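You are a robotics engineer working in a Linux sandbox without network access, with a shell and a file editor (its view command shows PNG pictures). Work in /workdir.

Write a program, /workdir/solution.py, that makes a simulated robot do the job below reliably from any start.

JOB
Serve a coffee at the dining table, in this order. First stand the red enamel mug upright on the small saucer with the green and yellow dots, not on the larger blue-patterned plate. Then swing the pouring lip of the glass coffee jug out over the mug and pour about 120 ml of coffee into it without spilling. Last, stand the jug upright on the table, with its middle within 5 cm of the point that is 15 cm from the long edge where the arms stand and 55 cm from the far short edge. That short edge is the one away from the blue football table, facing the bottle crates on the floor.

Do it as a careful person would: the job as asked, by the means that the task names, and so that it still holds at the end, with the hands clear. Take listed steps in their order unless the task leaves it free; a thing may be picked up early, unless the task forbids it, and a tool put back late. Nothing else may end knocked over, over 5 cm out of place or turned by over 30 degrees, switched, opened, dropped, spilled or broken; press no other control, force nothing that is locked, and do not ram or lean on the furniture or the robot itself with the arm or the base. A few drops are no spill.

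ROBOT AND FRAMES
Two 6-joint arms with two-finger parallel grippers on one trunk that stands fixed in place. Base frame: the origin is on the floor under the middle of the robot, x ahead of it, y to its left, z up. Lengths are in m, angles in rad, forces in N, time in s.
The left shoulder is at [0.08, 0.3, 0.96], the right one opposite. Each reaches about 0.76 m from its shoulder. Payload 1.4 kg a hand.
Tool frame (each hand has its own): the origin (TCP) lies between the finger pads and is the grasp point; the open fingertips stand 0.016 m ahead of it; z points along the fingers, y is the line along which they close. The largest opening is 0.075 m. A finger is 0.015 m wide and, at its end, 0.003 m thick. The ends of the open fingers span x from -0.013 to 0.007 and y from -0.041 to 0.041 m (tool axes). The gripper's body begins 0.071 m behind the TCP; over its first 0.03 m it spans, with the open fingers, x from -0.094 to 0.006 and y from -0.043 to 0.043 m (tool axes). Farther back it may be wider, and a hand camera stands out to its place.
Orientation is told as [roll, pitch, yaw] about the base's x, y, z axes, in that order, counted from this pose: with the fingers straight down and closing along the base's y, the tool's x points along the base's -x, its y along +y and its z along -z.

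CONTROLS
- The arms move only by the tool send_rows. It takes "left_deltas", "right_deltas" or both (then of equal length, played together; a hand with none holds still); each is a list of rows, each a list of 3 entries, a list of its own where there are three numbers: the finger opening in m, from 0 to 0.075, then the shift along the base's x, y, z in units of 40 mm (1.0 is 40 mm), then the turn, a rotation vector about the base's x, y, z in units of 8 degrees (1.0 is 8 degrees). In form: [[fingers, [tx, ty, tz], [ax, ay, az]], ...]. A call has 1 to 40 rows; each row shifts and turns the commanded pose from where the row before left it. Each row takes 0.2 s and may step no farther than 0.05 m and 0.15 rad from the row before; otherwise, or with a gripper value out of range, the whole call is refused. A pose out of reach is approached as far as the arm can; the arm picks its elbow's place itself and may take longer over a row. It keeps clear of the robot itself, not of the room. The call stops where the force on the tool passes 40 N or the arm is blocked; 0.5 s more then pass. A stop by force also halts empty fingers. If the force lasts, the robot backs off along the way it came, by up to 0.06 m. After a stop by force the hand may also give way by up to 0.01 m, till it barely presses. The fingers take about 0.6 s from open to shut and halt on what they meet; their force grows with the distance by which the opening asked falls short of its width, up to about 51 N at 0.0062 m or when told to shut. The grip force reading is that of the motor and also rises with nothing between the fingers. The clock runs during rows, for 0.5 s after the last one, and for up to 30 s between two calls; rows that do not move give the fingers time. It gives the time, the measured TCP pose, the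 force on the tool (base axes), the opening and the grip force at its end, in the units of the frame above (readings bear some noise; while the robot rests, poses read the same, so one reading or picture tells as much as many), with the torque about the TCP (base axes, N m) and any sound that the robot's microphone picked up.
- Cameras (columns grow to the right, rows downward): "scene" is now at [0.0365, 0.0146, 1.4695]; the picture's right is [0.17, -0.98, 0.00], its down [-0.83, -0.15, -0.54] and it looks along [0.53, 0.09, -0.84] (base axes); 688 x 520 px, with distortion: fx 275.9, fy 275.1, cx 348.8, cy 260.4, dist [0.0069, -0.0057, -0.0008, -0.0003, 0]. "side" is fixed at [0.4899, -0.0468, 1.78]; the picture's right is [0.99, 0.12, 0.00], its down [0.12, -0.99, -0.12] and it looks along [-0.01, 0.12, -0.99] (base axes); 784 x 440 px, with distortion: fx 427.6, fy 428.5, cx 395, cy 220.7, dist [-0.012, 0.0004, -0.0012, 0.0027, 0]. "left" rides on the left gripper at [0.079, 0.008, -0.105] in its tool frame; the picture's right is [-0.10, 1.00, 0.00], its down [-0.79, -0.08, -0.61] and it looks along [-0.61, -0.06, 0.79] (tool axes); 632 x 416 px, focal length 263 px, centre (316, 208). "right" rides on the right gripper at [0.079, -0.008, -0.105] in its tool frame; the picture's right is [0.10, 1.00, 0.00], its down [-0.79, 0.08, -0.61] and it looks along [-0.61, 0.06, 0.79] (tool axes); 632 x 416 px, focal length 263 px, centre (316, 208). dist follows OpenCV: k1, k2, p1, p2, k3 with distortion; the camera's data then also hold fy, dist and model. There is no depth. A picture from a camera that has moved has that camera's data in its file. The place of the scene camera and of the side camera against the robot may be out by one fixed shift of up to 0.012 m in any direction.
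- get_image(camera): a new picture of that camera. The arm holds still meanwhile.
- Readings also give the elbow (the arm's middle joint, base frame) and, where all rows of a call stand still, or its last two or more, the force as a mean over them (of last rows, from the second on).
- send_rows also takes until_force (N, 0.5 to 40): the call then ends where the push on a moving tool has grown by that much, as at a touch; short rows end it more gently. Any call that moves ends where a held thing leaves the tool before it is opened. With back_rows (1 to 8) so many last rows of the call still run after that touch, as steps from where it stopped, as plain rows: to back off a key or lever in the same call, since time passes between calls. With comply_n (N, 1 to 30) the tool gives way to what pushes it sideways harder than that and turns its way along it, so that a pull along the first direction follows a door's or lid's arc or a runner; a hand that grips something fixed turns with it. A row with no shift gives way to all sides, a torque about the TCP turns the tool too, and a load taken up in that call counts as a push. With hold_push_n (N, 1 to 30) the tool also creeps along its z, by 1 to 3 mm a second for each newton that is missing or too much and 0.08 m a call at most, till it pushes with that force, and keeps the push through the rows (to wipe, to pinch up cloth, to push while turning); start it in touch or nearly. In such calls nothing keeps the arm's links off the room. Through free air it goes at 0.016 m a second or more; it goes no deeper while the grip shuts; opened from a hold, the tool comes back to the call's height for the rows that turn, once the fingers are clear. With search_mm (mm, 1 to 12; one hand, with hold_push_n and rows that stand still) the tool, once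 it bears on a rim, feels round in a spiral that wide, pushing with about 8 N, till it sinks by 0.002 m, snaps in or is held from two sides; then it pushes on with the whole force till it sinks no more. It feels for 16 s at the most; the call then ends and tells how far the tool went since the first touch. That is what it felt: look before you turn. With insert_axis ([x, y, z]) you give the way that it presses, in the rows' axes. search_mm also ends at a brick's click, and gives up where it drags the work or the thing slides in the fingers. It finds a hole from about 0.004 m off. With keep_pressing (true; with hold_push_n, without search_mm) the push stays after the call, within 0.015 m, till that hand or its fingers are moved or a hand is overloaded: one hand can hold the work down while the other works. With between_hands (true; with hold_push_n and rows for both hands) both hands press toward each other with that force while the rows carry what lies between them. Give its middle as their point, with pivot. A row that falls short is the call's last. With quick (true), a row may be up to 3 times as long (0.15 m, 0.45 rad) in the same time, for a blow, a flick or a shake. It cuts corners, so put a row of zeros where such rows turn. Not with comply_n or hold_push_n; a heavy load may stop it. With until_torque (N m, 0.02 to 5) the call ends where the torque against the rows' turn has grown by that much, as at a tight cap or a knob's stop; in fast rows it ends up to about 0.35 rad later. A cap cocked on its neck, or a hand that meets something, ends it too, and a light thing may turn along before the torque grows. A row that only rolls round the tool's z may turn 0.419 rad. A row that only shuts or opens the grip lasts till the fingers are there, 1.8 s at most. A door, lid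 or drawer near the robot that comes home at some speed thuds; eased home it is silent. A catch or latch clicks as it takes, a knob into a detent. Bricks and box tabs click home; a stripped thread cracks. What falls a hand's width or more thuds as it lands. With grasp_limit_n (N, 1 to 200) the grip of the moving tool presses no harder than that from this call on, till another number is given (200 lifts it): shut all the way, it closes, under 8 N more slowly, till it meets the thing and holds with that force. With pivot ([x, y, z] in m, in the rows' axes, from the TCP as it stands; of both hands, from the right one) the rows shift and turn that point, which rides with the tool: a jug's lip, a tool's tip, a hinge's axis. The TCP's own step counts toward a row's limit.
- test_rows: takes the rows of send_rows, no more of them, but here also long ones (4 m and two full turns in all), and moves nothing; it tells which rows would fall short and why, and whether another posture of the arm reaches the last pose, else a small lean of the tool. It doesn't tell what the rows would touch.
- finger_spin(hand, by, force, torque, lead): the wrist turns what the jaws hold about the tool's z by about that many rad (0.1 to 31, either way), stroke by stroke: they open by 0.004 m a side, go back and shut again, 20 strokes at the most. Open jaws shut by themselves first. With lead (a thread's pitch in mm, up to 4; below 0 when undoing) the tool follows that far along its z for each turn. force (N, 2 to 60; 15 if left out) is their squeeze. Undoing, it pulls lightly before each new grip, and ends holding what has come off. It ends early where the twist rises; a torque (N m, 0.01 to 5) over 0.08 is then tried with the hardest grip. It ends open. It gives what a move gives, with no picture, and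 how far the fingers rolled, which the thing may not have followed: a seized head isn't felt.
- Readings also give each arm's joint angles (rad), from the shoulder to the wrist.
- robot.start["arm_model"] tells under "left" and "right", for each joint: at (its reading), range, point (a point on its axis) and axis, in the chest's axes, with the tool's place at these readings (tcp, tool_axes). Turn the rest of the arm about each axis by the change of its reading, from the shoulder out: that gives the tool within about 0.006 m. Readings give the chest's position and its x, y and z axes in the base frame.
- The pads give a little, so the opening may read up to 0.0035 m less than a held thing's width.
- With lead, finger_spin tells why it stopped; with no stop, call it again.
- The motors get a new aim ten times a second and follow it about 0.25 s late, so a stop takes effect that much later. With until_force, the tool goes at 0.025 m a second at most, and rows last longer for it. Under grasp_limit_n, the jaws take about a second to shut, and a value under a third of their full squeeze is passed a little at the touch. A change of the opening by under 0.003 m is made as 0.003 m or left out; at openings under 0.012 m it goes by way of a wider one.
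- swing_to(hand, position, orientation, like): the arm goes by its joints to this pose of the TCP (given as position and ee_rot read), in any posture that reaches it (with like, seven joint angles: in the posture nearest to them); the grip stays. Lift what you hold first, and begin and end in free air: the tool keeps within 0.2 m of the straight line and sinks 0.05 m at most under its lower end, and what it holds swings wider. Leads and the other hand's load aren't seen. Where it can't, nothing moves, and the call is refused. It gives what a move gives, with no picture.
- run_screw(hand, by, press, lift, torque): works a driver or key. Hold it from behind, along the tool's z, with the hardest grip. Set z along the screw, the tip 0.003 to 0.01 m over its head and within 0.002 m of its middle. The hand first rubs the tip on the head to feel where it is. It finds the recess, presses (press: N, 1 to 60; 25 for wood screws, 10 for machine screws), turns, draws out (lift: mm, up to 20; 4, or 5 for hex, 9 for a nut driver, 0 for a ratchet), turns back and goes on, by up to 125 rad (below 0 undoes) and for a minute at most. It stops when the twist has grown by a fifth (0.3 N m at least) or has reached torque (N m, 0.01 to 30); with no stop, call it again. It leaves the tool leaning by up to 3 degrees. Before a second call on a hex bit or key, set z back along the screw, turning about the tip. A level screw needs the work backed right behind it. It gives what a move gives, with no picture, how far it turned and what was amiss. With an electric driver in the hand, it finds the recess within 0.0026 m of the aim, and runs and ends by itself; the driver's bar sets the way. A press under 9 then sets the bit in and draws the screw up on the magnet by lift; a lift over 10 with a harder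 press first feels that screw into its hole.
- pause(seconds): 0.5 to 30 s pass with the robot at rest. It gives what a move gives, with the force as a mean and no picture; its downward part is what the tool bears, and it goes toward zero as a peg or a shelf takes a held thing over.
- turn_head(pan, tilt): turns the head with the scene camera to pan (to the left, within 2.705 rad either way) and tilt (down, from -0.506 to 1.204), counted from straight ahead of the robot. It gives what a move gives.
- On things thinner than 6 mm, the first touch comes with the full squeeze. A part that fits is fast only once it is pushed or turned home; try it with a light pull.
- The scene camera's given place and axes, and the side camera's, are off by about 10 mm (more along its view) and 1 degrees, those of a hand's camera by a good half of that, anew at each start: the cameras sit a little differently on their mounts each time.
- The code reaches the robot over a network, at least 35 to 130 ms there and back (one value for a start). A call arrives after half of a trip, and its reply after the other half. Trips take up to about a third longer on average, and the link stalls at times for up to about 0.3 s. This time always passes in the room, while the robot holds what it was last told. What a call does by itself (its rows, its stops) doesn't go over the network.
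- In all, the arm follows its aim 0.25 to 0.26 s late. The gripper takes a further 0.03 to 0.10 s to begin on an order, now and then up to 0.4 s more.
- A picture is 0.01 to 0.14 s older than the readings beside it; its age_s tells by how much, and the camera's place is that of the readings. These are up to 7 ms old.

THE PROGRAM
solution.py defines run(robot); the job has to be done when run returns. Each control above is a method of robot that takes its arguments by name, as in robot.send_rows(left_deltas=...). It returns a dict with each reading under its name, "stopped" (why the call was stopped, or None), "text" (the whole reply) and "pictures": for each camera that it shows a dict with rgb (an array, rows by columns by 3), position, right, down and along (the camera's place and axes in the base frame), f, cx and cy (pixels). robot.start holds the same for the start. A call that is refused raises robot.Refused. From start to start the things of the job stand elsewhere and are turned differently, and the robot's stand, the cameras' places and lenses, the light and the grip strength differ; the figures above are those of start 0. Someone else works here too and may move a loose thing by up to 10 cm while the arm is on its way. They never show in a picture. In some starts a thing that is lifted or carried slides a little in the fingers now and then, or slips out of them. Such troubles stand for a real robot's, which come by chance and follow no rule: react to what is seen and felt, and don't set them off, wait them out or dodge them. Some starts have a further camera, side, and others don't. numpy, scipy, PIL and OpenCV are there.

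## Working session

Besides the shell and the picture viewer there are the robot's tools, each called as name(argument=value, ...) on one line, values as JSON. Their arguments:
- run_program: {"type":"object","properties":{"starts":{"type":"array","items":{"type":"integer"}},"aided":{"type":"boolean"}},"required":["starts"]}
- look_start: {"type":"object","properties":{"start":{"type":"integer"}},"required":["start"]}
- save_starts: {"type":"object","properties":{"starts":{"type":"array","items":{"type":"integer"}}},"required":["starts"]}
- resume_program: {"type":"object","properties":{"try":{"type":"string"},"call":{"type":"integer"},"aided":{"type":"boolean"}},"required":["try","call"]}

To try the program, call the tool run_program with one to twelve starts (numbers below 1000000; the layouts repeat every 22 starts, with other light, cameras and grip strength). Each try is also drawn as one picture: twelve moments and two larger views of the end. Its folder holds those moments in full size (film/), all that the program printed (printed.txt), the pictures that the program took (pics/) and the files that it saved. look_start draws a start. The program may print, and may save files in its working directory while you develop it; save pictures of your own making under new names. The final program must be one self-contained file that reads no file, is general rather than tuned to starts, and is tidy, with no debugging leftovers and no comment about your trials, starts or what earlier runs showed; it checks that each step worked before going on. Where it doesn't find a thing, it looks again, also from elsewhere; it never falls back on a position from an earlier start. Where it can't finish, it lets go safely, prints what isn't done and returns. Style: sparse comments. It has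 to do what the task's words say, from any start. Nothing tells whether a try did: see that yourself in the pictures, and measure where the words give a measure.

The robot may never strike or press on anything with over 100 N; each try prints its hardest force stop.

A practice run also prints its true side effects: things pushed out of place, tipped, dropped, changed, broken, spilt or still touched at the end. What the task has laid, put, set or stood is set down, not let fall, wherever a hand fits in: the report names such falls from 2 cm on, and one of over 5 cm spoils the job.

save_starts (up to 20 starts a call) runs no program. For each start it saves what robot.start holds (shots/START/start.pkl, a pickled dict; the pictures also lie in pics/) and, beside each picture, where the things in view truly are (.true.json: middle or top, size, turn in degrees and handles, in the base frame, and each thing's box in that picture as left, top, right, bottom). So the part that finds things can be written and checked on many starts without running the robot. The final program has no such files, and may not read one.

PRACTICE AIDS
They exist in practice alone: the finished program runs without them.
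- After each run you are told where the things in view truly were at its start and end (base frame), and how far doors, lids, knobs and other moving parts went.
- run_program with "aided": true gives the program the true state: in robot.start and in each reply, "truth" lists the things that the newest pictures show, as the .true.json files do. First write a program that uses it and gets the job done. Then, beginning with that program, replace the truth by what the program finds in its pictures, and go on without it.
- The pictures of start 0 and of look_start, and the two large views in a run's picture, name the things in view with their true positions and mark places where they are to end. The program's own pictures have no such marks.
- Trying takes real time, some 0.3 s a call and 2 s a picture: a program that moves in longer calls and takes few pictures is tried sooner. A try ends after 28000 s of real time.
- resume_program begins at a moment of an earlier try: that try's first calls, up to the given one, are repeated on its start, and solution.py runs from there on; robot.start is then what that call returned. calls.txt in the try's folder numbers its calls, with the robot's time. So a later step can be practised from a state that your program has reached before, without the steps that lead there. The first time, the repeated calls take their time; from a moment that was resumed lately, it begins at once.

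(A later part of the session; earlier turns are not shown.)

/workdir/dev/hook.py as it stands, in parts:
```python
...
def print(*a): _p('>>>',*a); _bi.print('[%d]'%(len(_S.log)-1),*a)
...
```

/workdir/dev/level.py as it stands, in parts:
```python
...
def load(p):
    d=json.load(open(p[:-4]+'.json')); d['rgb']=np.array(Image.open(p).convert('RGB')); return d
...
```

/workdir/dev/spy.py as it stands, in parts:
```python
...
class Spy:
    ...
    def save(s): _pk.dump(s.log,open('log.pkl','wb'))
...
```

View /workdir/runs/092_start271210/film.png

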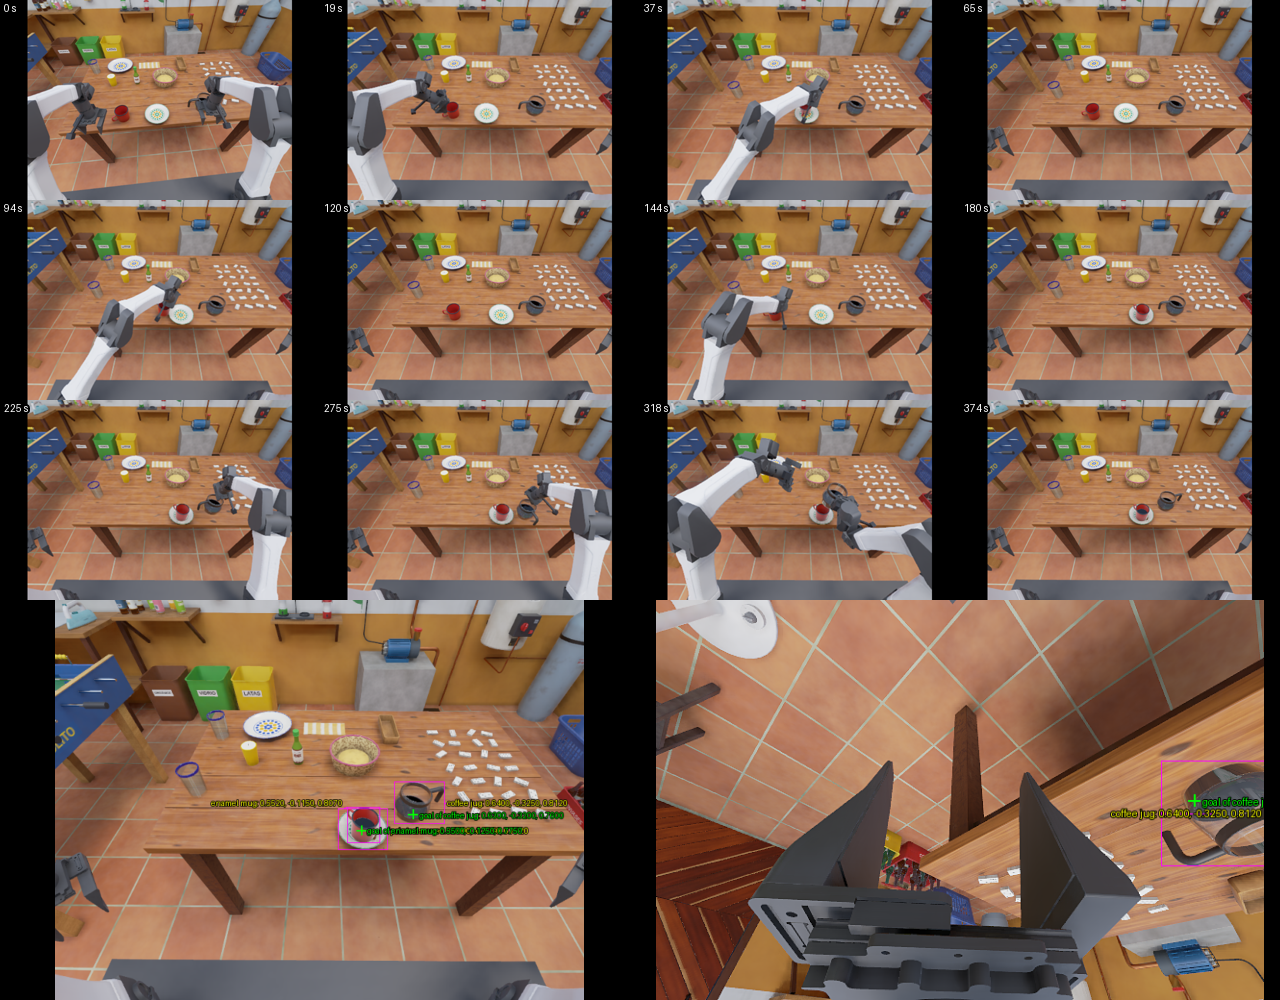

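```bash
cd /workdir && cut -c1-150 runs/092_start271210/calls.txt | head -75; ls runs/092_start271210/pics | grep png | head -40 | tr '\n' ' '; python dev/level.py 092; sed -n 763,860p solution.py
```

```text
1 0.1 s get_image
2 1.3 s send_rows
3 1.4 s get_image
4 4.2 s send_rows
5 4.3 s get_image
6 4.8 s get_image
7 6.0 s send_rows
8 6.1 s get_image
9 9.0 s send_rows
10 9.1 s get_image
11 10.7 s turn_head
12 10.8 s get_image
13 11.5 s get_image
14 18.9 s send_rows
15 19.0 s get_image
16 21.9 s send_rows
17 22.9 s send_rows
18 23.0 s get_image
19 24.8 s send_rows
20 24.9 s get_image
21 26.7 s send_rows
22 27.7 s send_rows
23 28.7 s send_rows
24 28.8 s get_image
25 30.8 s send_rows
26 30.9 s get_image
27 37.2 s send_rows
28 41.9 s send_rows
29 42.0 s get_image
30 45.7 s send_rows
31 52.3 s send_rows
32 53.9 s send_rows
33 56.1 s send_rows
34 60.6 s send_rows
35 65.2 s send_rows
36 65.3 s get_image
37 72.6 s send_rows
38 72.8 s get_image
39 75.4 s send_rows
40 76.4 s send_rows
41 77.4 s send_rows
42 77.5 s get_image
43 79.3 s send_rows
44 80.3 s send_rows
45 81.3 s send_rows
46 81.4 s get_image
47 83.0 s send_rows
48 84.0 s send_rows
49 85.0 s send_rows
50 85.1 s get_image
51 87.1 s send_rows
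52 87.2 s get_image
53 93.7 s send_rows
54 98.7 s send_rows
55 98.7 s get_image
56 106.7 s send_rows
57 108.3 s send_rows
58 110.5 s send_rows
59 115.0 s send_rows
60 119.8 s send_rows
61 119.9 s get_image
62 127.9 s send_rows
63 128.0 s get_image
64 130.5 s send_rows
65 131.5 s send_rows
66 132.6 s send_rows
67 132.7 s get_image
68 134.5 s send_rows
69 135.5 s send_rows
70 136.5 s send_rows
71 136.6 s get_image
72 138.2 s send_rows
73 139.2 s send_rows
74 140.2 s send_rows
75 140.3 s get_image
000_left.png 000_right.png 000_scene.png 000_side.png 001_left.png 003_left.png 005_left.png 006_right.png 009_right.png 011_right.png 013_scene.png 014_scene.png 017_left.png 020_left.png 023_left.png 027_left.png 030_left.png 034_right.png 044_scene.png 047_left.png 051_left.png 056_left.png 061_left.png 063_left.png 067_right.png 076_scene.png 079_left.png 083_left.png 088_left.png 092_left.png 095_left.png 099_right.png 103_right.png 106_right.png 115_scene.png 117_right.png 122_right.png 125_right.png 127_right.png 129_right.png 092_start4004 166_left.png q 0.73 ml 126
092_start15205 135_left.png q 0.72 ml 120
092_start26406 138_left.png q 0.76 ml 121
092_start37607 107_right.png q 0.66 ml 118
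092_start48808 112_left.png q 0.73 ml 125
092_start160009 115_left.png q 0.73 ml 124
092_start271210 213_left.png q 0.76 ml 121
092_start382411 108_left.png q 0.74 ml 126
092_start493612 146_left.png q 0.73 ml 123
092_start604813 151_left.png q 0.72 ml 116
092_start716014 109_left.png q 0.72 ml 121
092_start927215 147_left.png q 0.74 ml 113
class Arm:
    """One arm. It keeps track of the commanded pose, which leads the measured one under a load."""

    def __init__(self, rig, hand):
        self.rig, self.hand = rig, hand
        self.opening, self.gripped, self.load = OPEN, OPEN, NO_LOAD
        self.command = self.aim = self.pose
        self.twist, self.offset = Pose(), 0 * Z
        self.mount, self.lens, self.failures = camera_mount(hand), None, []

    @property
    def pose(self):
        rolled = Rotation.from_euler("xyz", self.rig.state[self.hand + "_ee_rot"]).as_matrix()
        return Pose(self.rig.state[self.hand + "_position"], rolled @ FINGERS_DOWN)

    @property
    def width(self):
        return self.rig.state[self.hand + "_width"]

    @property
    def wedged(self):
        """The angle by which a handle has tipped between the fingers, from how far it has pushed them apart."""
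        return 50 * max(0.0, self.width - self.gripped)

    @property
    def laden(self):
        return self.load.weight > 0 and self.width > 0.001

    def align(self, expected, seen, grip):
        """Note how a thing lies to this arm, against the head's view of it."""
        self.twist, self.offset = grip.inverse @ Pose(R=expected.R.T @ seen.R) @ grip, seen.p - expected.p

    def own(self, poses):
        """Tool poses from the head's view of the table, as this arm has found things to lie."""
        return poses @ self.twist + self.offset

    def common(self, pose):
        """The reverse of `own`."""
        return (pose + -self.offset) @ self.twist.inverse

    def check_hold(self):
        if abs(self.width - self.gripped) > 0.0035:
            raise Slip(f"the load has slipped in the {self.hand} hand")

    def trust(self, poses):
        """Less than 1 where the fingers would point as they did when something went wrong."""
        return np.prod([1 - 0.5 * soft(norm(poses.up - way), 0.5, 0.1) for way in self.failures], 0)

    def send(self, commands):
        """Play commanded poses, one a row."""
        rows = []
        for command in commands:
            shift, twist = step(self.command, command)
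            parts = int(max(norm(shift) / 0.049, norm(twist) / 0.148)) + 1
            rows += [[self.opening, (shift / parts / 0.04).tolist(), (twist / parts / rad(8)).tolist()]] * parts
            self.command = command
        for i in range(0, len(rows), 40):
            reply = self.rig.call("send_rows", **{self.hand + "_deltas": rows[i:i + 40]})
            if reply["stopped"]:
                self.command = self.aim = self.pose
                raise Trouble(f"the {self.hand} arm stopped: {reply['stopped']}")
            if any("out of reach" in key for key in reply):
                self.aim = self.pose
                self.command = braced(self.hand, self.aim, self.load)
                if self.laden:
                    raise Trouble(f"the {self.hand} arm fell short with its load")
                return

    def course(self, poses, speed, spin, most=80):
        path = eased([self.aim, *poses], speed, spin, most)
        self.aim = path[-1]
        return [braced(self.hand, pose, self.load) for pose in path]

    def taking_up(self, rows):
        """Commands that keep the tool in place while its load grows from nothing."""
        weights = np.linspace(0, self.load.weight, rows + 1)
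        return [braced(self.hand, self.aim, Load(weight, self.load.middle)) for weight in weights]

    def move(self, *poses, speed=0.22, spin=0.7):
        commands = self.course(poses, speed, spin)
        self.send(commands + commands[-1:])

    def nudge(self, pose):
        """Move by what the measured pose lacks of `pose`."""
        self.move(stepped(self.aim, *step(self.pose, pose)), speed=0.05, spin=0.25)

    def settle(self, pose, within=0.0015):
        """Work off what friction leaves of a move."""
        for _ in range(3):
            shift, twist = step(self.pose, pose)
            if norm(shift) > within or norm(twist) > 8 * within:
                self.nudge(pose)

    def grip(self, opening):
        self.opening = opening
        self.send([self.command] * 4)
        self.gripped = self.width
```

```bash
cd /workdir && python - <<'EOF'
from PIL import Image
import glob,json
r='runs/092_start271210/'
ims=[]
for n in ['030_left','034_right','061_left','063_left','067_right']:
    im=Image.open(r+'pics/'+n+'.png').convert('RGB'); ims.append(im.resize((632,416))); print(n,json.load(open(r+'pics/'+n+'.json'))['position'])
f=sorted(glob.glob(r+'film/*'));print(f)
a=Image.open(f[2]).convert('RGB').crop((250,200,440,360)).resize((316,266)); b=Image.open(f[4]).convert('RGB').crop((250,200,440,360)).resize((316,266))
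c=Image.new('RGB',(632,416)); c.paste(a,(0,0)); c.paste(b,(316,0)); ims.append(c)
M=Image.new('RGB',(632*2,416*3))
for i,im in enumerate(ims): M.paste(im,(632*(i%2),416*(i//2)))
M.save('v/a.png')
EOF
cat dev/hook.py | head -80
```

```text
030_left [0.4658, 0.2848, 0.8524]
034_right [0.5407, -0.3746, 1.0173]
061_left [0.4878, 0.0597, 0.8537]
063_left [0.4873, 0.06, 0.8537]
067_right [0.4803, -0.3649, 1.0176]
['runs/092_start271210/film/00_0s.png', 'runs/092_start271210/film/01_19s.png', 'runs/092_start271210/film/02_37s.png', 'runs/092_start271210/film/03_65s.png', 'runs/092_start271210/film/04_94s.png', 'runs/092_start271210/film/05_120s.png', 'runs/092_start271210/film/06_144s.png', 'runs/092_start271210/film/07_180s.png', 'runs/092_start271210/film/08_225s.png', 'runs/092_start271210/film/09_275s.png', 'runs/092_start271210/film/10_318s.png', 'runs/092_start271210/film/11_374s.png']

import pickle as _pk, time as _time, traceback as _tb, sys as _sys, builtins as _bi
np.set_printoptions(precision=3,suppress=True,linewidth=200)
class Spy:
    def __init__(s,robot):
        s._r=robot; s.start=robot.start; s.Refused=robot.Refused; s.log=[('start',dict(robot.start))]; s.T={}; s.t=0; s._note(robot.start)
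    def _note(s,r):
        s.t=r.get('time',s.t)
        for t in r.get('truth',[]) or []: s.T[t['name']]=t
    def __getattr__(s,n):
        f=getattr(s._r,n)
        def g(**k):
            r=f(**k); d=dict(r); d['args']=k; s.log.append(('pic' if n=='get_image' else n,d)); s._note(r)
            odd=[(key[:5],str(r[key])[:110]) for key in r if ('reach' in key or 'sound' in key or key=='stopped') and r[key]]
            if odd: _p('!!',odd)
            return r
        return g
_S=None; _L=[]; _POUR=[]
def _p(*a): _L.append(' '.join(map(str,('[%d %.0fs]'%(len(_S.log)-1,_S.t),*a))))
def print(*a): _p('>>>',*a); _bi.print('[%d]'%(len(_S.log)-1),*a)
def _D(x): return int(round(np.degrees(x)))
def _PS(p): return '(%.3f %.3f %.3f y%d t%d)'%(*p.p,_D(p.yaw),_D(p.tilt))
def _mm(v): return np.round(np.asarray(v)*1000).astype(int)
def _wrap(cls,name,after=None,before=None):
    f=getattr(cls,name) if cls else globals()[name]
    def g(*a,**k):
        if before: before(*a,**k)
        r=f(*a,**k)
        if after: after(r,*a,**k)
        return r
    setattr(cls,name,g) if cls else globals().__setitem__(name,g)
_Q=[0]; _SEEN={}; _J=[None]
_wrap(None,'fit_near',lambda r,*a,**k:_Q.__setitem__(0,r.quality))
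_wrap(None,'best_of',lambda r,*a,**k:_Q.__setitem__(0,r.quality))
_wrap(None,'fit_mount',lambda r,h,p:_p('mount',h,'q%.2f'%r.quality))
_wrap(None,'find_table',lambda r,v:_p('table',_PS(r.pose),'q%.2f'%r.quality))
_wrap(Job,'survey',lambda r,j:(_J.__setitem__(0,j),_p('survey',*[t.name+_PS(t.pose) for t in j.things],'goal',j.table(JUG_GOAL)[:2],'depth %.1f'%(1e3*j.depths[-1]))))
def _true(n):
    t=_S.T[n]
    if n=='coffee jug': return Pose(t['centre'],turn(Z,rad(t['yaw']+90))@turn(Y,rad(t['tilt'])))@Pose([0.0275,0,-0.0525])
    return upright([*t['centre'][:2],t['foot_top_z'][0]],rad(t['yaw']))@Pose([-0.0185*(n=='enamel mug'),0,0])
_see=see
def see(v,t,o,g,w,*x):
    try: r=_see(v,t,o,g,w,*x)
    except Trouble: _p('  see FAIL',t.name,'q%.2f'%_Q[0]); raise
    _SEEN[t.name]=r
    if t.name=='jug' and o is jug_mouth:
        x='true %s tilt %s'%(_mm(_true('coffee jug')(JUG_LIP)-_true('enamel mug')(MUG_TOP*Z)),_S.T['coffee jug']['tilt']) if 'coffee jug' in _S.T else ''
        _p('  lip q%.2f'%_Q[0],_mm(lowest_of_rim(r)-_J[0].mug.pose(MUG_TOP*Z)),'tilt %.1f'%np.degrees(r.tilt),'guess %.1f'%np.degrees(g.tilt),x)
    else: _p('  see',t.name,'q%.2f'%_Q[0],_mm(r.p-g.p),'y%d'%_D(wrap(r.yaw-g.yaw)),'t%.1f'%np.degrees(r.tilt),*([_mm(_SEEN['mug'].p-r(SEAT))] if t.name=='saucer' else []))
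    return r
_wrap(Job,'take',lambda r,j,a,t,h,g,*x:_p('took',t.name,a.hand,'w',a.width,'off',_mm(r.p-g.p),np.round(np.degrees(turn_vector(r.R@g.R.T))),'offset',_mm(a.offset)))
_wrap(None,'rocked',lambda r,room,a,t,h,g,route:(lambda x:x and _p('rocked',x))(_D(np.arcsin(-r.up[2])-np.arcsin(-g.up[2]))))
_wrap(Job,'shift',None,lambda j,t,s,*x:_p('shift',t.name,s.arm.hand,'cost %.1f'%s.cost,'dip',_D(np.arcsin(-s.grip.up[2])),'head',_D(heading((t.pose@s.grip).up)),'->',_PS(s.route[-1]),s.whole))
_wrap(Job,'carry',lambda r,j,a,*x,**k:_p('carried',a.hand,'w',a.width,'err',_mm(a.pose.p-a.aim.p),np.round(np.degrees(step(a.aim,a.pose)[1])),'gap',_mm(norm(a.pose.p-a.command.p)),'F',j.rig.state[a.hand+'_contact_force']))
_wrap(None,'plan_pour',lambda r,*a:_p('plan',r.arm.hand,'cost %.1f'%r.cost,'az',_D(r.azimuth),'dip',_D(np.arcsin(-r.grip.up[2]))))
_wrap(None,'coffee_in_mug',lambda r,*a:_p('  ml %.1f'%r))
def _dose(j,a,poses):
    f=_sys._getframe(2).f_locals; h,az,rest,amount=f['held'],f['azimuth'],f['tilt'],f['extra']*ML_PER_RAD
    _POUR.append(round(j.poured))
    _p('dose',np.round(amount),'had %.1f'%j.poured,'onset %.1f'%np.degrees(j.onset),'rest %.1f'%np.degrees(rest),'felt %.1f'%np.degrees((a.common(a.pose)@h.inverse).tilt),'seen %.1f'%np.degrees(_SEEN['jug'].tilt),'true',_S.T.get('coffee jug',{}).get('tilt'),'w',a.width,'gap',_mm(norm(a.pose.p-a.command.p)),'az',_D(az),'slack %.2f'%slack(a.hand,poses,a.load).min())
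_wrap(Job,'dose',None,_dose)
_run=run
def run(robot):
    global _S
    _S=Spy(robot); t0=_time.process_time()
    try: _run(_S)
    except Exception: _tb.print_exc(file=_sys.stdout)
    finally:
        _pk.dump(_S.log,open('log.pkl','wb')); print('END cpu %.0f'%(_time.process_time()-t0),'ml',_POUR,_J[0] and round(_J[0].poured)); open('trace.txt','w').write('\n'.join(_L)+'\n')
```

View /workdir/v/a.png

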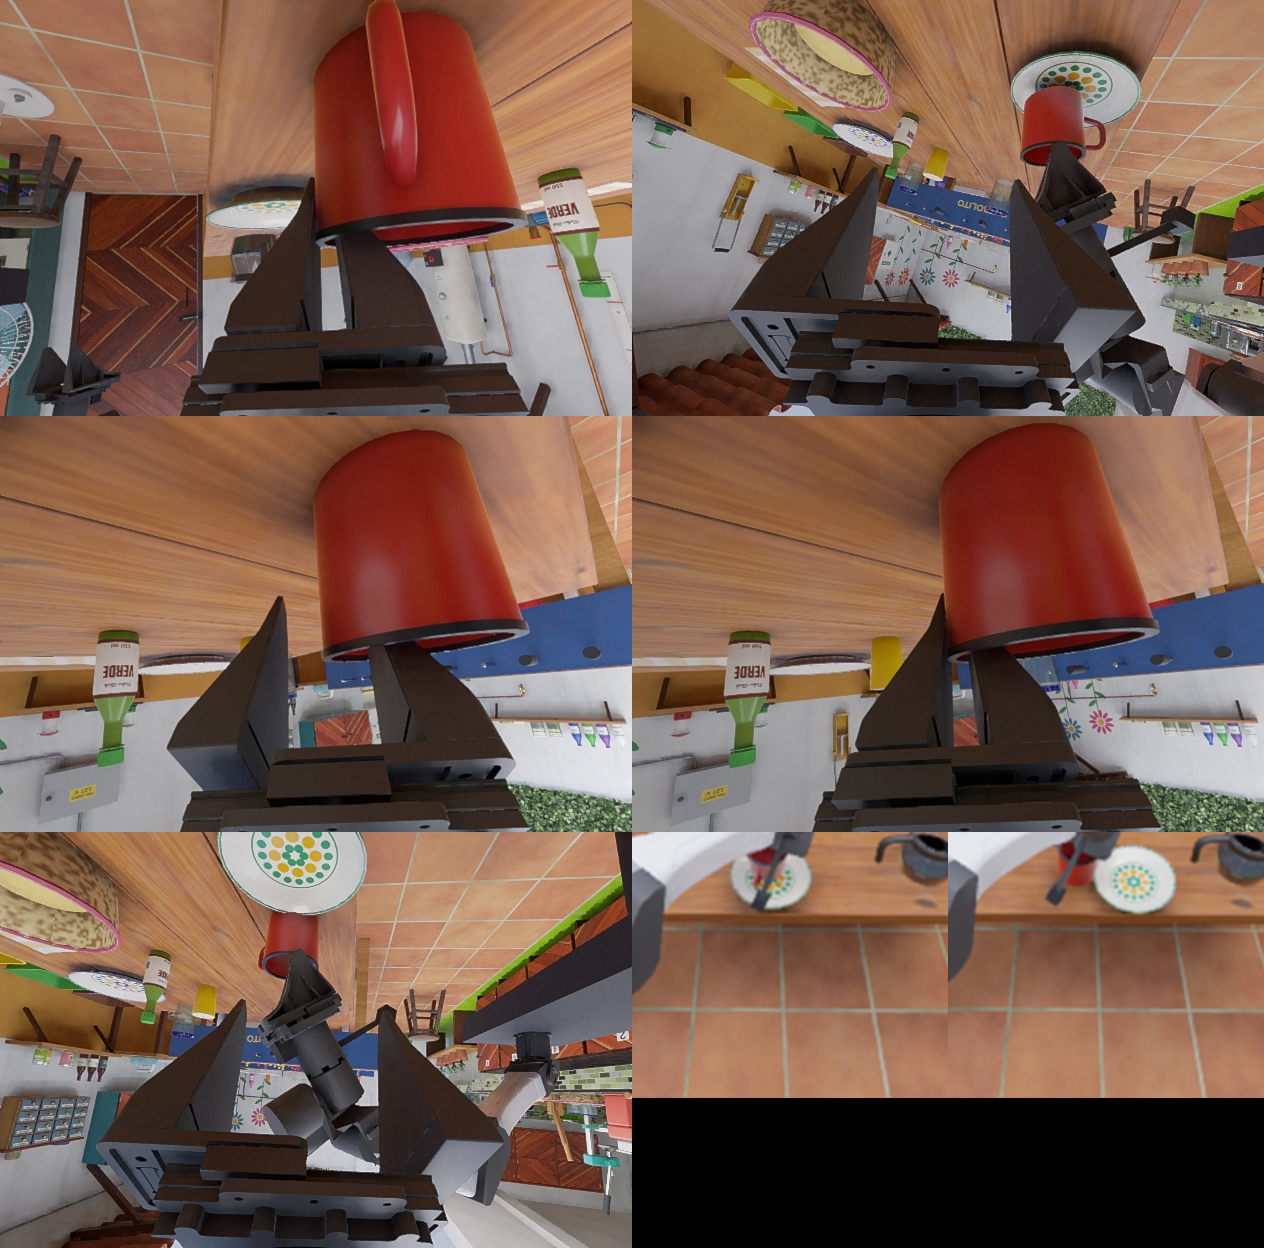

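```bash
cd /workdir && ./mk dev/hook.py && sed -n 137,222p solution.py && sed -n 909,925p solution.py && sed -n 993,1106p solution.py
```

```text
# ---------------------------------------------------------------- the arms' reach, bulk and sag

FINGERS_DOWN = np.diag([-1.0, 1.0, -1.0])
JOINT_LOW = np.array([-2.58, -1.53, 0.04, -1.53, 0.04, -2.05])
JOINT_HIGH = np.array([3.01, 2.05, 3.05, 1.53, 3.10, 2.05])
STIFFNESS = np.array([80, 80, 80, 13, 13, 13])
SHOULDER = np.array([0.06, -0.3, 0.96])
UPPER_ARM, FOREARM, WRIST = 0.264, 0.2522, 0.074
HAND = np.array([0.044, 0, 0.1663])
HAND_BALLS = np.array([[0, 0, 0, 0.02], [-0.02, 0, -0.04, 0.035], [-0.044, 0, -0.085, 0.06],
                       [-0.044, 0, -0.13, 0.045], [0.04, 0, -0.11, 0.03], [0.079, 0, -0.105, 0.03]])
# Place along the links (0 shoulder, 1 elbow, 2 and 3 wrist joints) and radius.
ARM_BALLS = np.array([[3, 0.05], [2, 0.05], [1.67, 0.045], [1.33, 0.055], [1, 0.07], [0.65, 0.055], [0.3, 0.055]])

Load = namedtuple("Load", "weight middle")
NO_LOAD = Load(0.0, 0 * Z)


def pointing(yaw, dip, roll=0.0):
    """Tool axes with the fingers along a heading and dipped below the level."""
    return turn(Z, yaw) @ turn(Y, dip - pi / 2) @ FINGERS_DOWN @ turn(Z, roll)


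def bearing(hand, p):
    return heading(p - SHOULDER * [1, -SIDE[hand], 1])


def as_right(hand, pose):
    """Mirrors a pose of the left arm into one of the right arm, and back."""
    mirror = np.array([1.0, -SIDE[hand], 1.0])
    return Pose(pose.p * mirror, pose.R * np.outer(mirror, mirror))


def joints_for(hand, pose):
    """The joint angles at a tool pose, and how much farther the arm could stretch."""
    pose = as_right(hand, pose)
    wrist = pose(-HAND) - SHOULDER
    swing = heading(wrist)
    out, across = level(swing), level(swing + pi / 2)
    pitch = np.arctan2(dot(pose.up, out), pose.up[..., 2]) % (2 * pi)
    bend = -np.arcsin(np.clip(dot(pose.up, across), -1, 1))
    hinge = along(out, cos(pitch)) - along(Z, sin(pitch))
    roll = np.arctan2(-dot(pose.R[..., 1], hinge), dot(pose.R[..., 0], hinge))
    r, h = dot(wrist, out) - 0.02 - WRIST * sin(pitch), wrist[..., 2] - WRIST * cos(pitch)
    span = np.hypot(r, h)
    elbow = np.arccos(np.clip((span ** 2 - UPPER_ARM ** 2 - FOREARM ** 2) / (2 * UPPER_ARM * FOREARM), -1, 1))
    lift = np.arctan2(r, h) - np.arctan2(FOREARM * sin(elbow), UPPER_ARM + FOREARM * cos(elbow))
    angles = [swing, lift, elbow + 0.24, pitch - lift - elbow - 0.24, bend + pi / 2, roll]
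    return np.stack(angles, -1), UPPER_ARM + FOREARM - span


def chain(hand, angles):
    """The tool's pose at these joint angles, with a point and the axis of each joint."""
    swing, lift, elbow, wrist, bend, roll = np.moveaxis(angles, -1, 0)
    out, across = level(swing), level(swing + pi / 2)
    points = [SHOULDER + 0 * out, SHOULDER + 0.02 * out]
    for length, pitch in ((UPPER_ARM, lift), (FOREARM, lift + elbow - 0.24), (WRIST, lift + elbow + wrist)):
        points.append(points[-1] + length * (along(out, sin(pitch)) + along(Z, cos(pitch))))
    flange = turn(Z, swing) @ turn(Y, pitch)
    tool = Pose(points[-1], flange @ turn(X, bend - pi / 2) @ turn(Z, roll)) @ Pose(HAND)
    axes, mirror = [Z + 0 * out, across, across, across, flange[..., 0], tool.up], [1, -SIDE[hand], 1]
    return as_right(hand, tool), np.stack(points + points[-1:], -2) * mirror, np.stack(axes, -2) * mirror


def arm_balls(hand, pose):
    points = chain(hand, joints_for(hand, pose)[0])[1][..., 1:5, :]
    centres = (1 - abs(ARM_BALLS[:, :1] - np.arange(4))).clip(0) @ points
    radii = np.broadcast_to(ARM_BALLS[:, 1:], centres.shape[:-1] + (1,))
    return np.concatenate([pose.place(HAND_BALLS), np.concatenate([centres, radii], -1)], -2)


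def braced(hand, pose, load):
    """The pose to command so that the soft joints come to rest at `pose` under a load."""
    if not load.weight:
        return pose
    angles = joints_for(hand, pose)[0]
    tool, points, axes = chain(hand, angles)
    levers = np.cross(axes, tool(load.middle)[..., None, :] - points)[..., 2]
    return chain(hand, angles - SIDE[hand] * load.weight * levers / STIFFNESS)[0] @ tool.inverse @ pose


def slack(hand, pose, load=NO_LOAD):
    """How far the arm stays from its joint limits and its full stretch; below 0 is out of reach."""
    angles, spare = joints_for(hand, pose)
    least = np.minimum(np.minimum(angles - JOINT_LOW, JOINT_HIGH - angles).min(-1), 6 * spare)
    return np.minimum(least, slack(hand, braced(hand, pose, load))) if load.weight else least
# ---------------------------------------------------------------- planning
# An ease is 1 well within reach and clear of everything, and below 0 where a pose cannot be had.

HEAD_POLE = np.array([[0, 0, z, 0.07] for z in np.arange(0.9, 1.6, 0.1)])
TRUNK_FRONT = 0.22
HOPELESS = 50
PROGRESS = np.linspace(0, 1, 11)
STAND_OFF, LIFT = 0.085, 0.016
READY_TILT, LEAN = rad(25), rad(14)
FULCRUM = np.array([-0.056, 0, ROD_Z - ROD])

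# The opening to come with, the widths of a sound grip, the line in the tool frame that it may rock about, and its dips.
Hold = namedtuple("Hold", "opening widths hinge axis least_dip best_dip")
BY_RIM = Hold(0.04, (0.002, 0.012), 0 * Z, Y, rad(38), rad(53))
BY_HANDLE = Hold(0.03, (0.012, 0.0195), -0.024 * Z, turn(Y, rad(27)) @ X, rad(-1), rad(8))


def backed_off(grip, distance=STAND_OFF):
    """On the way to a grip, along the middle line of the wedge-shaped fingers."""
    return grip @ Pose([-min(0.36 * distance, 0.018), 0, -distance])


def relief(arm, poses, pivot, axes):
    """The least turn about a pivot, round one of these axes, that keeps all the poses off the arm's limits."""
    twists = np.multiply.outer(rad(np.arange(-15, 16)), axes).reshape(-1, 3)
    reach = slack(arm.hand, poses.turned(turn(twists)[:, None], pivot), arm.load).min(1)
    return twists[np.argmax(reach.clip(max=0.06) - 0.05 * norm(twists))]


def relieved(arm, pose, pivot, axes):
    return pose.turned(turn(relief(arm, pose, pivot, axes)), pivot)


def free_way(room, arm, goal):
    """Poses along a swing of the joints, bent as little as keeps the arm clear."""
    first, last = (joints_for(arm.hand, pose)[0] for pose in (arm.aim, goal))
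    t = np.linspace(0, 1, 21)[:, None]
    bends = np.stack(combinations((0, -0.25, -0.5, 0.25), (0, -0.12, -0.25, -0.5, -0.8), (0, -0.2, 0.3, 0.6),
                                  (0, 0.4), [0], [0]), 1)
    angles = first + t * (last - first) + sin(pi * t) * bends[:, None]
    poses = chain(arm.hand, angles)[0]
    clear = room.arm_clearance(arm, poses)
    gone = np.pad(norm(np.diff(poses.p, axis=1)).cumsum(1), ((0, 0), (1, 0)))
    wanted = np.minimum(np.minimum(clear[:, :1] + 0.3 * gone, clear[:, -1:] + 0.3 * (gone[:, -1:] - gone)), 0.05)
    limits = np.minimum(angles - np.maximum(JOINT_LOW, [-3, -3, 0.35, -3, -3, -3]), JOINT_HIGH - angles).min(-1)
    cost = 100 * (wanted - clear).clip(0).max(1) + norm(bends) + HOPELESS * (limits[:, 1:-1].min(1) < 0)
    return [*poses[cost.argmin(), 1:-1], goal]


def routes_from(start, places, turns, bows):
    """Routes of a thing, each bowed out of the straight line. One that is askew is righted in their first half."""
    askew = turn_vector(between(Z, start.up))
    start = start.turned(turn(-askew), start(MIDDLE))
    line_to = start.p + PROGRESS[:, None] * (places - start.p)[..., None, :]
    routes = upright(line_to + sin(pi * PROGRESS)[:, None] * bows[:, None], start.yaw + np.outer(turns, PROGRESS))
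    return routes.turned(turn(askew, soft(PROGRESS, 0.5, 0)), routes(MIDDLE))


def bowed_routes(room, thing, places, turns, costs, skip=()):
    """The cheapest routes of a thing to any of these places and turns."""
    i, bow = combinations(np.arange(len(turns)), (0, -0.04, -0.08, 0.04))
    routes = routes_from(thing.pose, (places + 0 * level(turns))[i], turns[i], along(room.table.R[:, 0], bow))
    costs = costs[i] + 8 * abs(bow) + room.squeeze(thing, routes + LIFT * Z, skip)
    best = np.argsort(costs)[:24]
    return routes[best], costs[best]


Stroke = namedtuple("Stroke", "cost arm grip route whole")


def remoteness(thing, stands):
    """The cost of having to take a thing up by its rim at these poses."""
    rims = stands.p + thing.pinch[1] * Z
    reach = np.max([slack(hand, Pose(rims, pointing(bearing(hand, rims), rad(42)))) for hand in SIDE], 0)
    return 4 * soft(reach, 0.4, -0.2) ** 2 + 12 * soft(reach, 0, -0.2)


def awkwardness(hold, grips):
    dip = np.arcsin(-grips.up[..., 2])
    return 3 * (dip - hold.best_dip) ** 2 + 5 * (dip < hold.least_dip)


def rocked(room, arm, thing, hold, grip, route):
    """The grip, rocked about its hinge as far as the thing's route needs."""
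    rocks = rad(np.arange(-10, 11, 2))
    grips, load = grip @ Pose().turned(turn(hold.axis, rocks), hold.hinge), Load(thing.weight, grip.inverse(MIDDLE))
    ease = np.min([room.ease(arm, pose @ grips, [thing], load) for pose in (thing.pose, *route)], 0)
    return grips[np.argmin(strain(ease) + awkwardness(hold, grips) + 6 * abs(rocks))]


def plan_stroke(room, thing, routes, costs):
    """The pinch on the rim that takes a thing farthest along one of its routes."""
    side, dip, angle = combinations((-1, 1), rad([34, 42, 50, 58, 68]), rad(np.arange(0, 360, 10)))
    grips = Pose(thing.pinch[0] * level(angle + side * pi / 2) + thing.pinch[1] * Z,
                 turn(level(angle), side * thing.lean) @ pointing(angle, dip))
    short = 1.5 + 5 * (1 - PROGRESS) + room.doubt(routes) + remoteness(thing, routes)
    short += HOPELESS * ((room.elbow_room(thing, routes) < 0.015) | (routes.tilt > 0.1))
    short[:, 0], short[:, -1] = HOPELESS, 0
    strokes, awkward = [], awkwardness(BY_RIM, grips)
    for arm in room.rig.arms:
        tools = thing.pose @ grips
        first = np.min([room.ease(arm, tools, [thing]), room.ease(arm, backed_off(tools), [thing]),
                        gap(grips.place(HAND_BALLS), thing.balls[2:]) / 0.012], 0)
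        fit = np.argsort(strain(first) + awkward)[:80]
        held = grips[fit][:, None]
        ease = room.ease(arm, (routes + LIFT * Z)[:, None] @ held, [thing], Load(thing.weight, held.inverse(MIDDLE)))
        ease = np.minimum(np.minimum.accumulate(ease, -1), first[fit, None])
        cost = (costs[:, None] + short)[:, None] + strain(ease) + awkward[fit, None]
        route, grip, end = np.unravel_index(cost.argmin(), cost.shape)
        strokes.append(Stroke(cost.min(), arm, held[grip, 0], routes[route, :end + 1], PROGRESS[end] == 1))
    return min(strokes, key=lambda stroke: stroke.cost)


def plan_watch(room, arm, target, wanted, busy, blockers, lowest, facing=None):
    """A pose from which this hand's camera sees the wanted points, clear of the busy balls; and its cost."""
    yaw, elevation, distance, aside, roll = combinations(
        bearing(arm.hand, target) + rad(np.arange(-90, 91, 10)), lowest + rad([0, 6, 12]), (0.25, 0.3, 0.35, 0.41),
        (-0.45, 0, 0.45), rad([-75, -50, -25, 0, 25, 50, 75]))
    sight = Pose(target, pointing(yaw, elevation, roll)).back(distance)
    poses = sight @ Pose(R=turn(X, aside) @ turn(Y, rad(15))) @ Pose(-arm.mount.p)
    cost = 5 * (distance - 0.25) + 0.6 * abs(aside) + 0.3 * abs(roll) + (elevation - lowest)
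    if facing is not None:
        cost += 4 * (abs(wrap(yaw - facing)) - rad(55)).clip(0) ** 2 + HOPELESS * (abs(wrap(yaw - facing)) > rad(95))
    cost += strain(np.minimum(slack(arm.hand, poses) / 0.15, room.clearance(arm_balls(arm.hand, poses)) / 0.04))
    keep = cost < cost.min() + 6
    poses, sight, cost = poses[keep], sight[keep], cost[keep]
    cost += strain((gap(arm_balls(arm.hand, poses), busy) - 0.055) / 0.07) + strain(arm.trust(poses))
    cost += 10 * (1 - arm.lens.shows(arm.lens.project(poses.inverse[:, None](wanted))).mean(1))
    cost += 60 * (-gap(sight.place(np.outer(np.arange(0.03, 0.2, 0.03), [0, 0, 1, 0.15])), blockers)).clip(0)
    return poses[cost.argmin()], cost.min()
```

run_program(starts=[271210], aided=true)

```text
start 271210: the program ran to its end; ended at 229 s after 119 calls; force stops 0; side effects: none; picture: runs/093_start271210/film.png
truly, at the start (base frame, m): enamel mug middle [0.551, 0.201, 0.799], turned 127.0 degrees; painted saucer middle [0.559, -0.03, 0.772], turned 180.0 degrees; coffee jug middle [0.592, -0.32, 0.812], turned -178.0 degrees; dining table top [0.9, -0.15, 0.76], turned 0.0 degrees; four-six domino middle [0.623, -0.525, 0.765], turned 146.0 degrees; blue-rimmed glass middle [0.725, 0.47, 0.818], turned 10.0 degrees; six-six domino middle [0.702, -0.514, 0.765], turned -169.0 degrees; blank-one domino middle [0.628, -0.606, 0.765], turned -111.0 degrees; one-three domino middle [0.71, -0.598, 0.765], turned 95.0 degrees
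truly, at the end (base frame, m): enamel mug middle [0.54, -0.034, 0.807], turned 163.0 degrees; painted saucer middle [0.559, -0.03, 0.772], turned 180.0 degrees; coffee jug middle [0.621, -0.322, 0.812], turned -74.0 degrees; dining table top [0.9, -0.15, 0.76], turned 0.0 degrees
[119] END cpu 36 ml [0, 87] 127
```

```bash
cd /workdir && cat > solution.py <<'EOF'
def run(robot):
    s=robot.start
    for k,v in s.items():
        if k.startswith('left') or 'reach' in k or k=='stopped': print(k,v)
    print([(t['name'],t['centre'],t['yaw'],t['tilt']) for t in s.get('truth',[]) if 'mug' in t['name'] or 'saucer' in t['name']])
EOF
head -40 runs/093_start271210/trace.txt | cut -c1-190
```

```text
[5 4s] mount left q0.91
[10 9s] mount right q0.88
[12 11s] table (0.894 -0.144 0.760 y0 t0) q0.45
[13 11s] survey mug(0.555 0.191 0.760 y126 t0) saucer(0.546 -0.028 0.760 y0 t0) jug(0.581 -0.347 0.760 y-90 t0) goal [ 0.623 -0.312] depth 44.9
[13 11s] shift mug left cost 0.3 dip 50 head -62 -> (0.546 -0.028 0.768 y171 t0) True
[15 18s]   see mug q0.76 [ 6 -3  7] y3 t1.7
[18 22s]   see mug q0.74 [-3 -1  0] y0 t1.7
[20 24s]   see mug q0.61 [ 0  0 -1] y0 t2.1
[22 26s]   see mug q0.46 [-1  0 -1] y0 t2.1
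[24 28s]   see mug q0.44 [0 3 2] y4 t3.6
[24 28s] took mug left w 0.0068 off [-2 -1 -1] [ 2. -2. -4.] offset [ 2 -2  7]
[25 34s] carried left w 0.0029 err [ 3 -2 11] [-1. -1. -0.] gap 3 F [0.6, -0.7, 0.2]
[27 39s]   see mug q0.57 [ 14  12 -23] y1 t5.8
[27 39s]   see saucer q0.72 [  9 -11   9] y0 t1.0 [10 18 30]
[32 45s]   see mug q0.53 [-3  1 -2] y0 t0.8
[32 45s]   see saucer q0.76 [0 1 0] y0 t1.0 [-3  1  1]
[39 62s] survey mug(0.554 -0.038 0.768 y165 t0) saucer(0.543 -0.027 0.760 y0 t0) jug(0.581 -0.347 0.760 y-90 t0) goal [ 0.623 -0.312] depth 44.8
[39 62s] plan right cost 3.4 az 57 dip 7
[39 62s] shift jug right cost 8.9 dip 41 head -81 -> (0.677 -0.207 0.760 y22 t0) False
[41 69s]   see jug q0.63 [ 3  5 -6] y4 t2.9
[41 69s] rocked -2
[45 74s]   see jug q0.59 [ 3 -4  1] y0 t2.3
[49 77s]   see jug q0.65 [ 1  0 -1] y1 t3.0
[53 81s]   see jug q0.67 [0 0 0] y0 t2.5
[55 83s]   see jug q0.60 [-2  4  1] y6 t2.3
[55 83s] took jug right w 0.0079 off [1 4 2] [ 2. -1. -6.] offset [ 6  5 -5]
[58 97s] carried right w 0.0391 err [ 1  2 -9] [-0.  1. -0.] gap 9 F [6.3, 0.3, -0.7]
[60 102s] survey mug(0.554 -0.038 0.768 y165 t0) saucer(0.542 -0.027 0.760 y0 t0) jug(0.679 -0.193 0.760 y30 t0) goal [ 0.623 -0.312] depth 45.2
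[60 102s] plan right cost 3.5 az 57 dip 7
[60 102s] shift jug right cost 0.9 dip 41 head 11 -> (0.679 -0.193 0.760 y60 t0) True
[62 109s]   see jug q0.66 [ 6  1 -5] y1 t1.8
[66 114s]   see jug q0.60 [-1 -3  1] y-2 t2.3
[70 118s]   see jug q0.66 [4 1 0] y2 t1.9
[74 122s]   see jug q0.69 [ 2 -2  1] y1 t1.0
[76 124s]   see jug q0.63 [-5  2  1] y-6 t0.4
[76 124s] took jug right w 0.0088 off [ 1 -4  0] [1. 1. 6.] offset [ 6 -1 -3]
[79 134s] carried right w 0.0387 err [ 3  2 -8] [-0.  0. -0.] gap 9 F [7.1, 1.0, -0.6]
[81 138s] survey mug(0.554 -0.038 0.768 y165 t0) saucer(0.541 -0.027 0.760 y0 t0) jug(0.681 -0.185 0.760 y63 t0) goal [ 0.623 -0.312] depth 45.9
[81 138s] plan right cost 3.4 az 57 dip 7
[83 147s]   see jug q0.65 [13  1 -9] y-1 t1.6
```

resume_program(try="092_start271210", call=30, aided=true)

```text
start 271210: the program ran to its end; ended at 46 s after 0 calls; force stops 0; side effects: pocillo is still touched; pocillo does not stay where it was left; picture: runs/094_start271210/film.png
truly, at the start (base frame, m): enamel mug middle [0.551, 0.201, 0.799], turned 127.0 degrees; painted saucer middle [0.559, -0.03, 0.772], turned 180.0 degrees; coffee jug middle [0.592, -0.32, 0.812], turned -178.0 degrees; dining table top [0.9, -0.15, 0.76], turned 0.0 degrees; four-six domino middle [0.623, -0.525, 0.765], turned 146.0 degrees; blue-rimmed glass middle [0.725, 0.47, 0.818], turned 10.0 degrees; six-six domino middle [0.702, -0.514, 0.765], turned -169.0 degrees; blank-one domino middle [0.628, -0.606, 0.765], turned -111.0 degrees; one-three domino middle [0.71, -0.598, 0.765], turned 95.0 degrees
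truly, at the end (base frame, m): enamel mug middle [0.52, -0.018, 0.814], turned 150.0 degrees; painted saucer middle [0.559, -0.031, 0.772], turned 179.0 degrees; coffee jug middle [0.592, -0.32, 0.812], turned -178.0 degrees; dining table top [0.9, -0.15, 0.76], turned 0.0 degrees; four-six domino middle [0.623, -0.525, 0.765], turned 146.0 degrees; six-six domino middle [0.702, -0.514, 0.765], turned -169.0 degrees; palm basket middle [0.9, -0.122, 0.796], turned 0.0 degrees; tostada middle [0.9, -0.122, 0.783], turned -180.0 degrees; tostada middle [0.9, -0.122, 0.779], turned 0.0 degrees; tostada middle [0.9, -0.122, 0.775], turned 36.0 degrees; tostada middle [0.9, -0.122, 0.771], turned -144.0 degrees; blank-two domino middle [0.785, -0.518, 0.765], turned 143.0 degrees; green chilli sauce bottle middle [0.9, 0.108, 0.837], turned -90.0 degrees; blank-one domino middle [0.628, -0.606, 0.765], turned -111.0 degrees; one-three domino middle [0.71, -0.598, 0.765], turned 95.0 degrees; three-three domino middle [0.864, -0.517, 0.765], turned 149.0 degrees
stopped None
left_position [0.5287, -0.0843, 0.911]
left_ee_rot [-0.005, -0.616, -0.457]
left_contact_force [-6.8, 5.6, -0.3]
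left_ft_torque [-0.15, -0.09, 0.03]
left_width 0.0018
left_gripper_force 50.2
left_joint angles [0.71, 1.169, 0.0, 0.361, 1.009, 1.71, 0.208]
left_elbow [0.2591, 0.129, 1.063]
left hand out of reach, approached as far as the arm can row 8 (row 8: the arm is stretched; short by 0.003 m and 0.035 rad)
left joints allow a turn about the tool's z of [0.698, -0.175]
[('enamel mug', [0.521, -0.019, 0.815], 150.0, 1), ('painted saucer', [0.559, -0.031, 0.772], 179.0, 0)]
```

resume_program(try="092_start271210", call=53, aided=true)

```text
start 271210: the program ran to its end; ended at 94 s after 0 calls; force stops 0; side effects: pocillo is still touched; picture: runs/095_start271210/film.png
truly, at the start (base frame, m): enamel mug middle [0.551, 0.201, 0.799], turned 127.0 degrees; painted saucer middle [0.559, -0.03, 0.772], turned 180.0 degrees; coffee jug middle [0.592, -0.32, 0.812], turned -178.0 degrees; dining table top [0.9, -0.15, 0.76], turned 0.0 degrees; four-six domino middle [0.623, -0.525, 0.765], turned 146.0 degrees; blue-rimmed glass middle [0.725, 0.47, 0.818], turned 10.0 degrees; six-six domino middle [0.702, -0.514, 0.765], turned -169.0 degrees; blank-one domino middle [0.628, -0.606, 0.765], turned -111.0 degrees; one-three domino middle [0.71, -0.598, 0.765], turned 95.0 degrees
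truly, at the end (base frame, m): enamel mug middle [0.576, -0.012, 0.834], turned 35.0 degrees; painted saucer middle [0.561, -0.057, 0.772], turned -173.0 degrees; coffee jug middle [0.592, -0.32, 0.812], turned -178.0 degrees; dining table top [0.9, -0.15, 0.76], turned 0.0 degrees; palm basket middle [0.9, -0.122, 0.796], turned 0.0 degrees; tostada middle [0.9, -0.122, 0.783], turned -180.0 degrees; tostada middle [0.9, -0.122, 0.779], turned 0.0 degrees; tostada middle [0.9, -0.122, 0.775], turned 36.0 degrees; tostada middle [0.9, -0.122, 0.771], turned -144.0 degrees; green chilli sauce bottle middle [0.9, 0.108, 0.837], turned -90.0 degrees
stopped None
left_position [0.543, -0.0654, 0.868]
left_ee_rot [-0.056, -0.665, -0.417]
left_contact_force [-6.4, 5.3, -1.2]
left_ft_torque [-0.11, -0.05, 0.03]
left_width 0.0076
left_gripper_force 50.2
left_joint angles [0.66, 0.988, 0.0, 0.908, 0.585, 1.665, 0.192]
left_elbow [0.2501, 0.153, 1.105]
left joints allow a turn about the tool's z of [2.269, -1.92]
[('enamel mug', [0.576, -0.012, 0.834], 35.0, 4), ('painted saucer', [0.561, -0.057, 0.772], -173.0, 0)]
```

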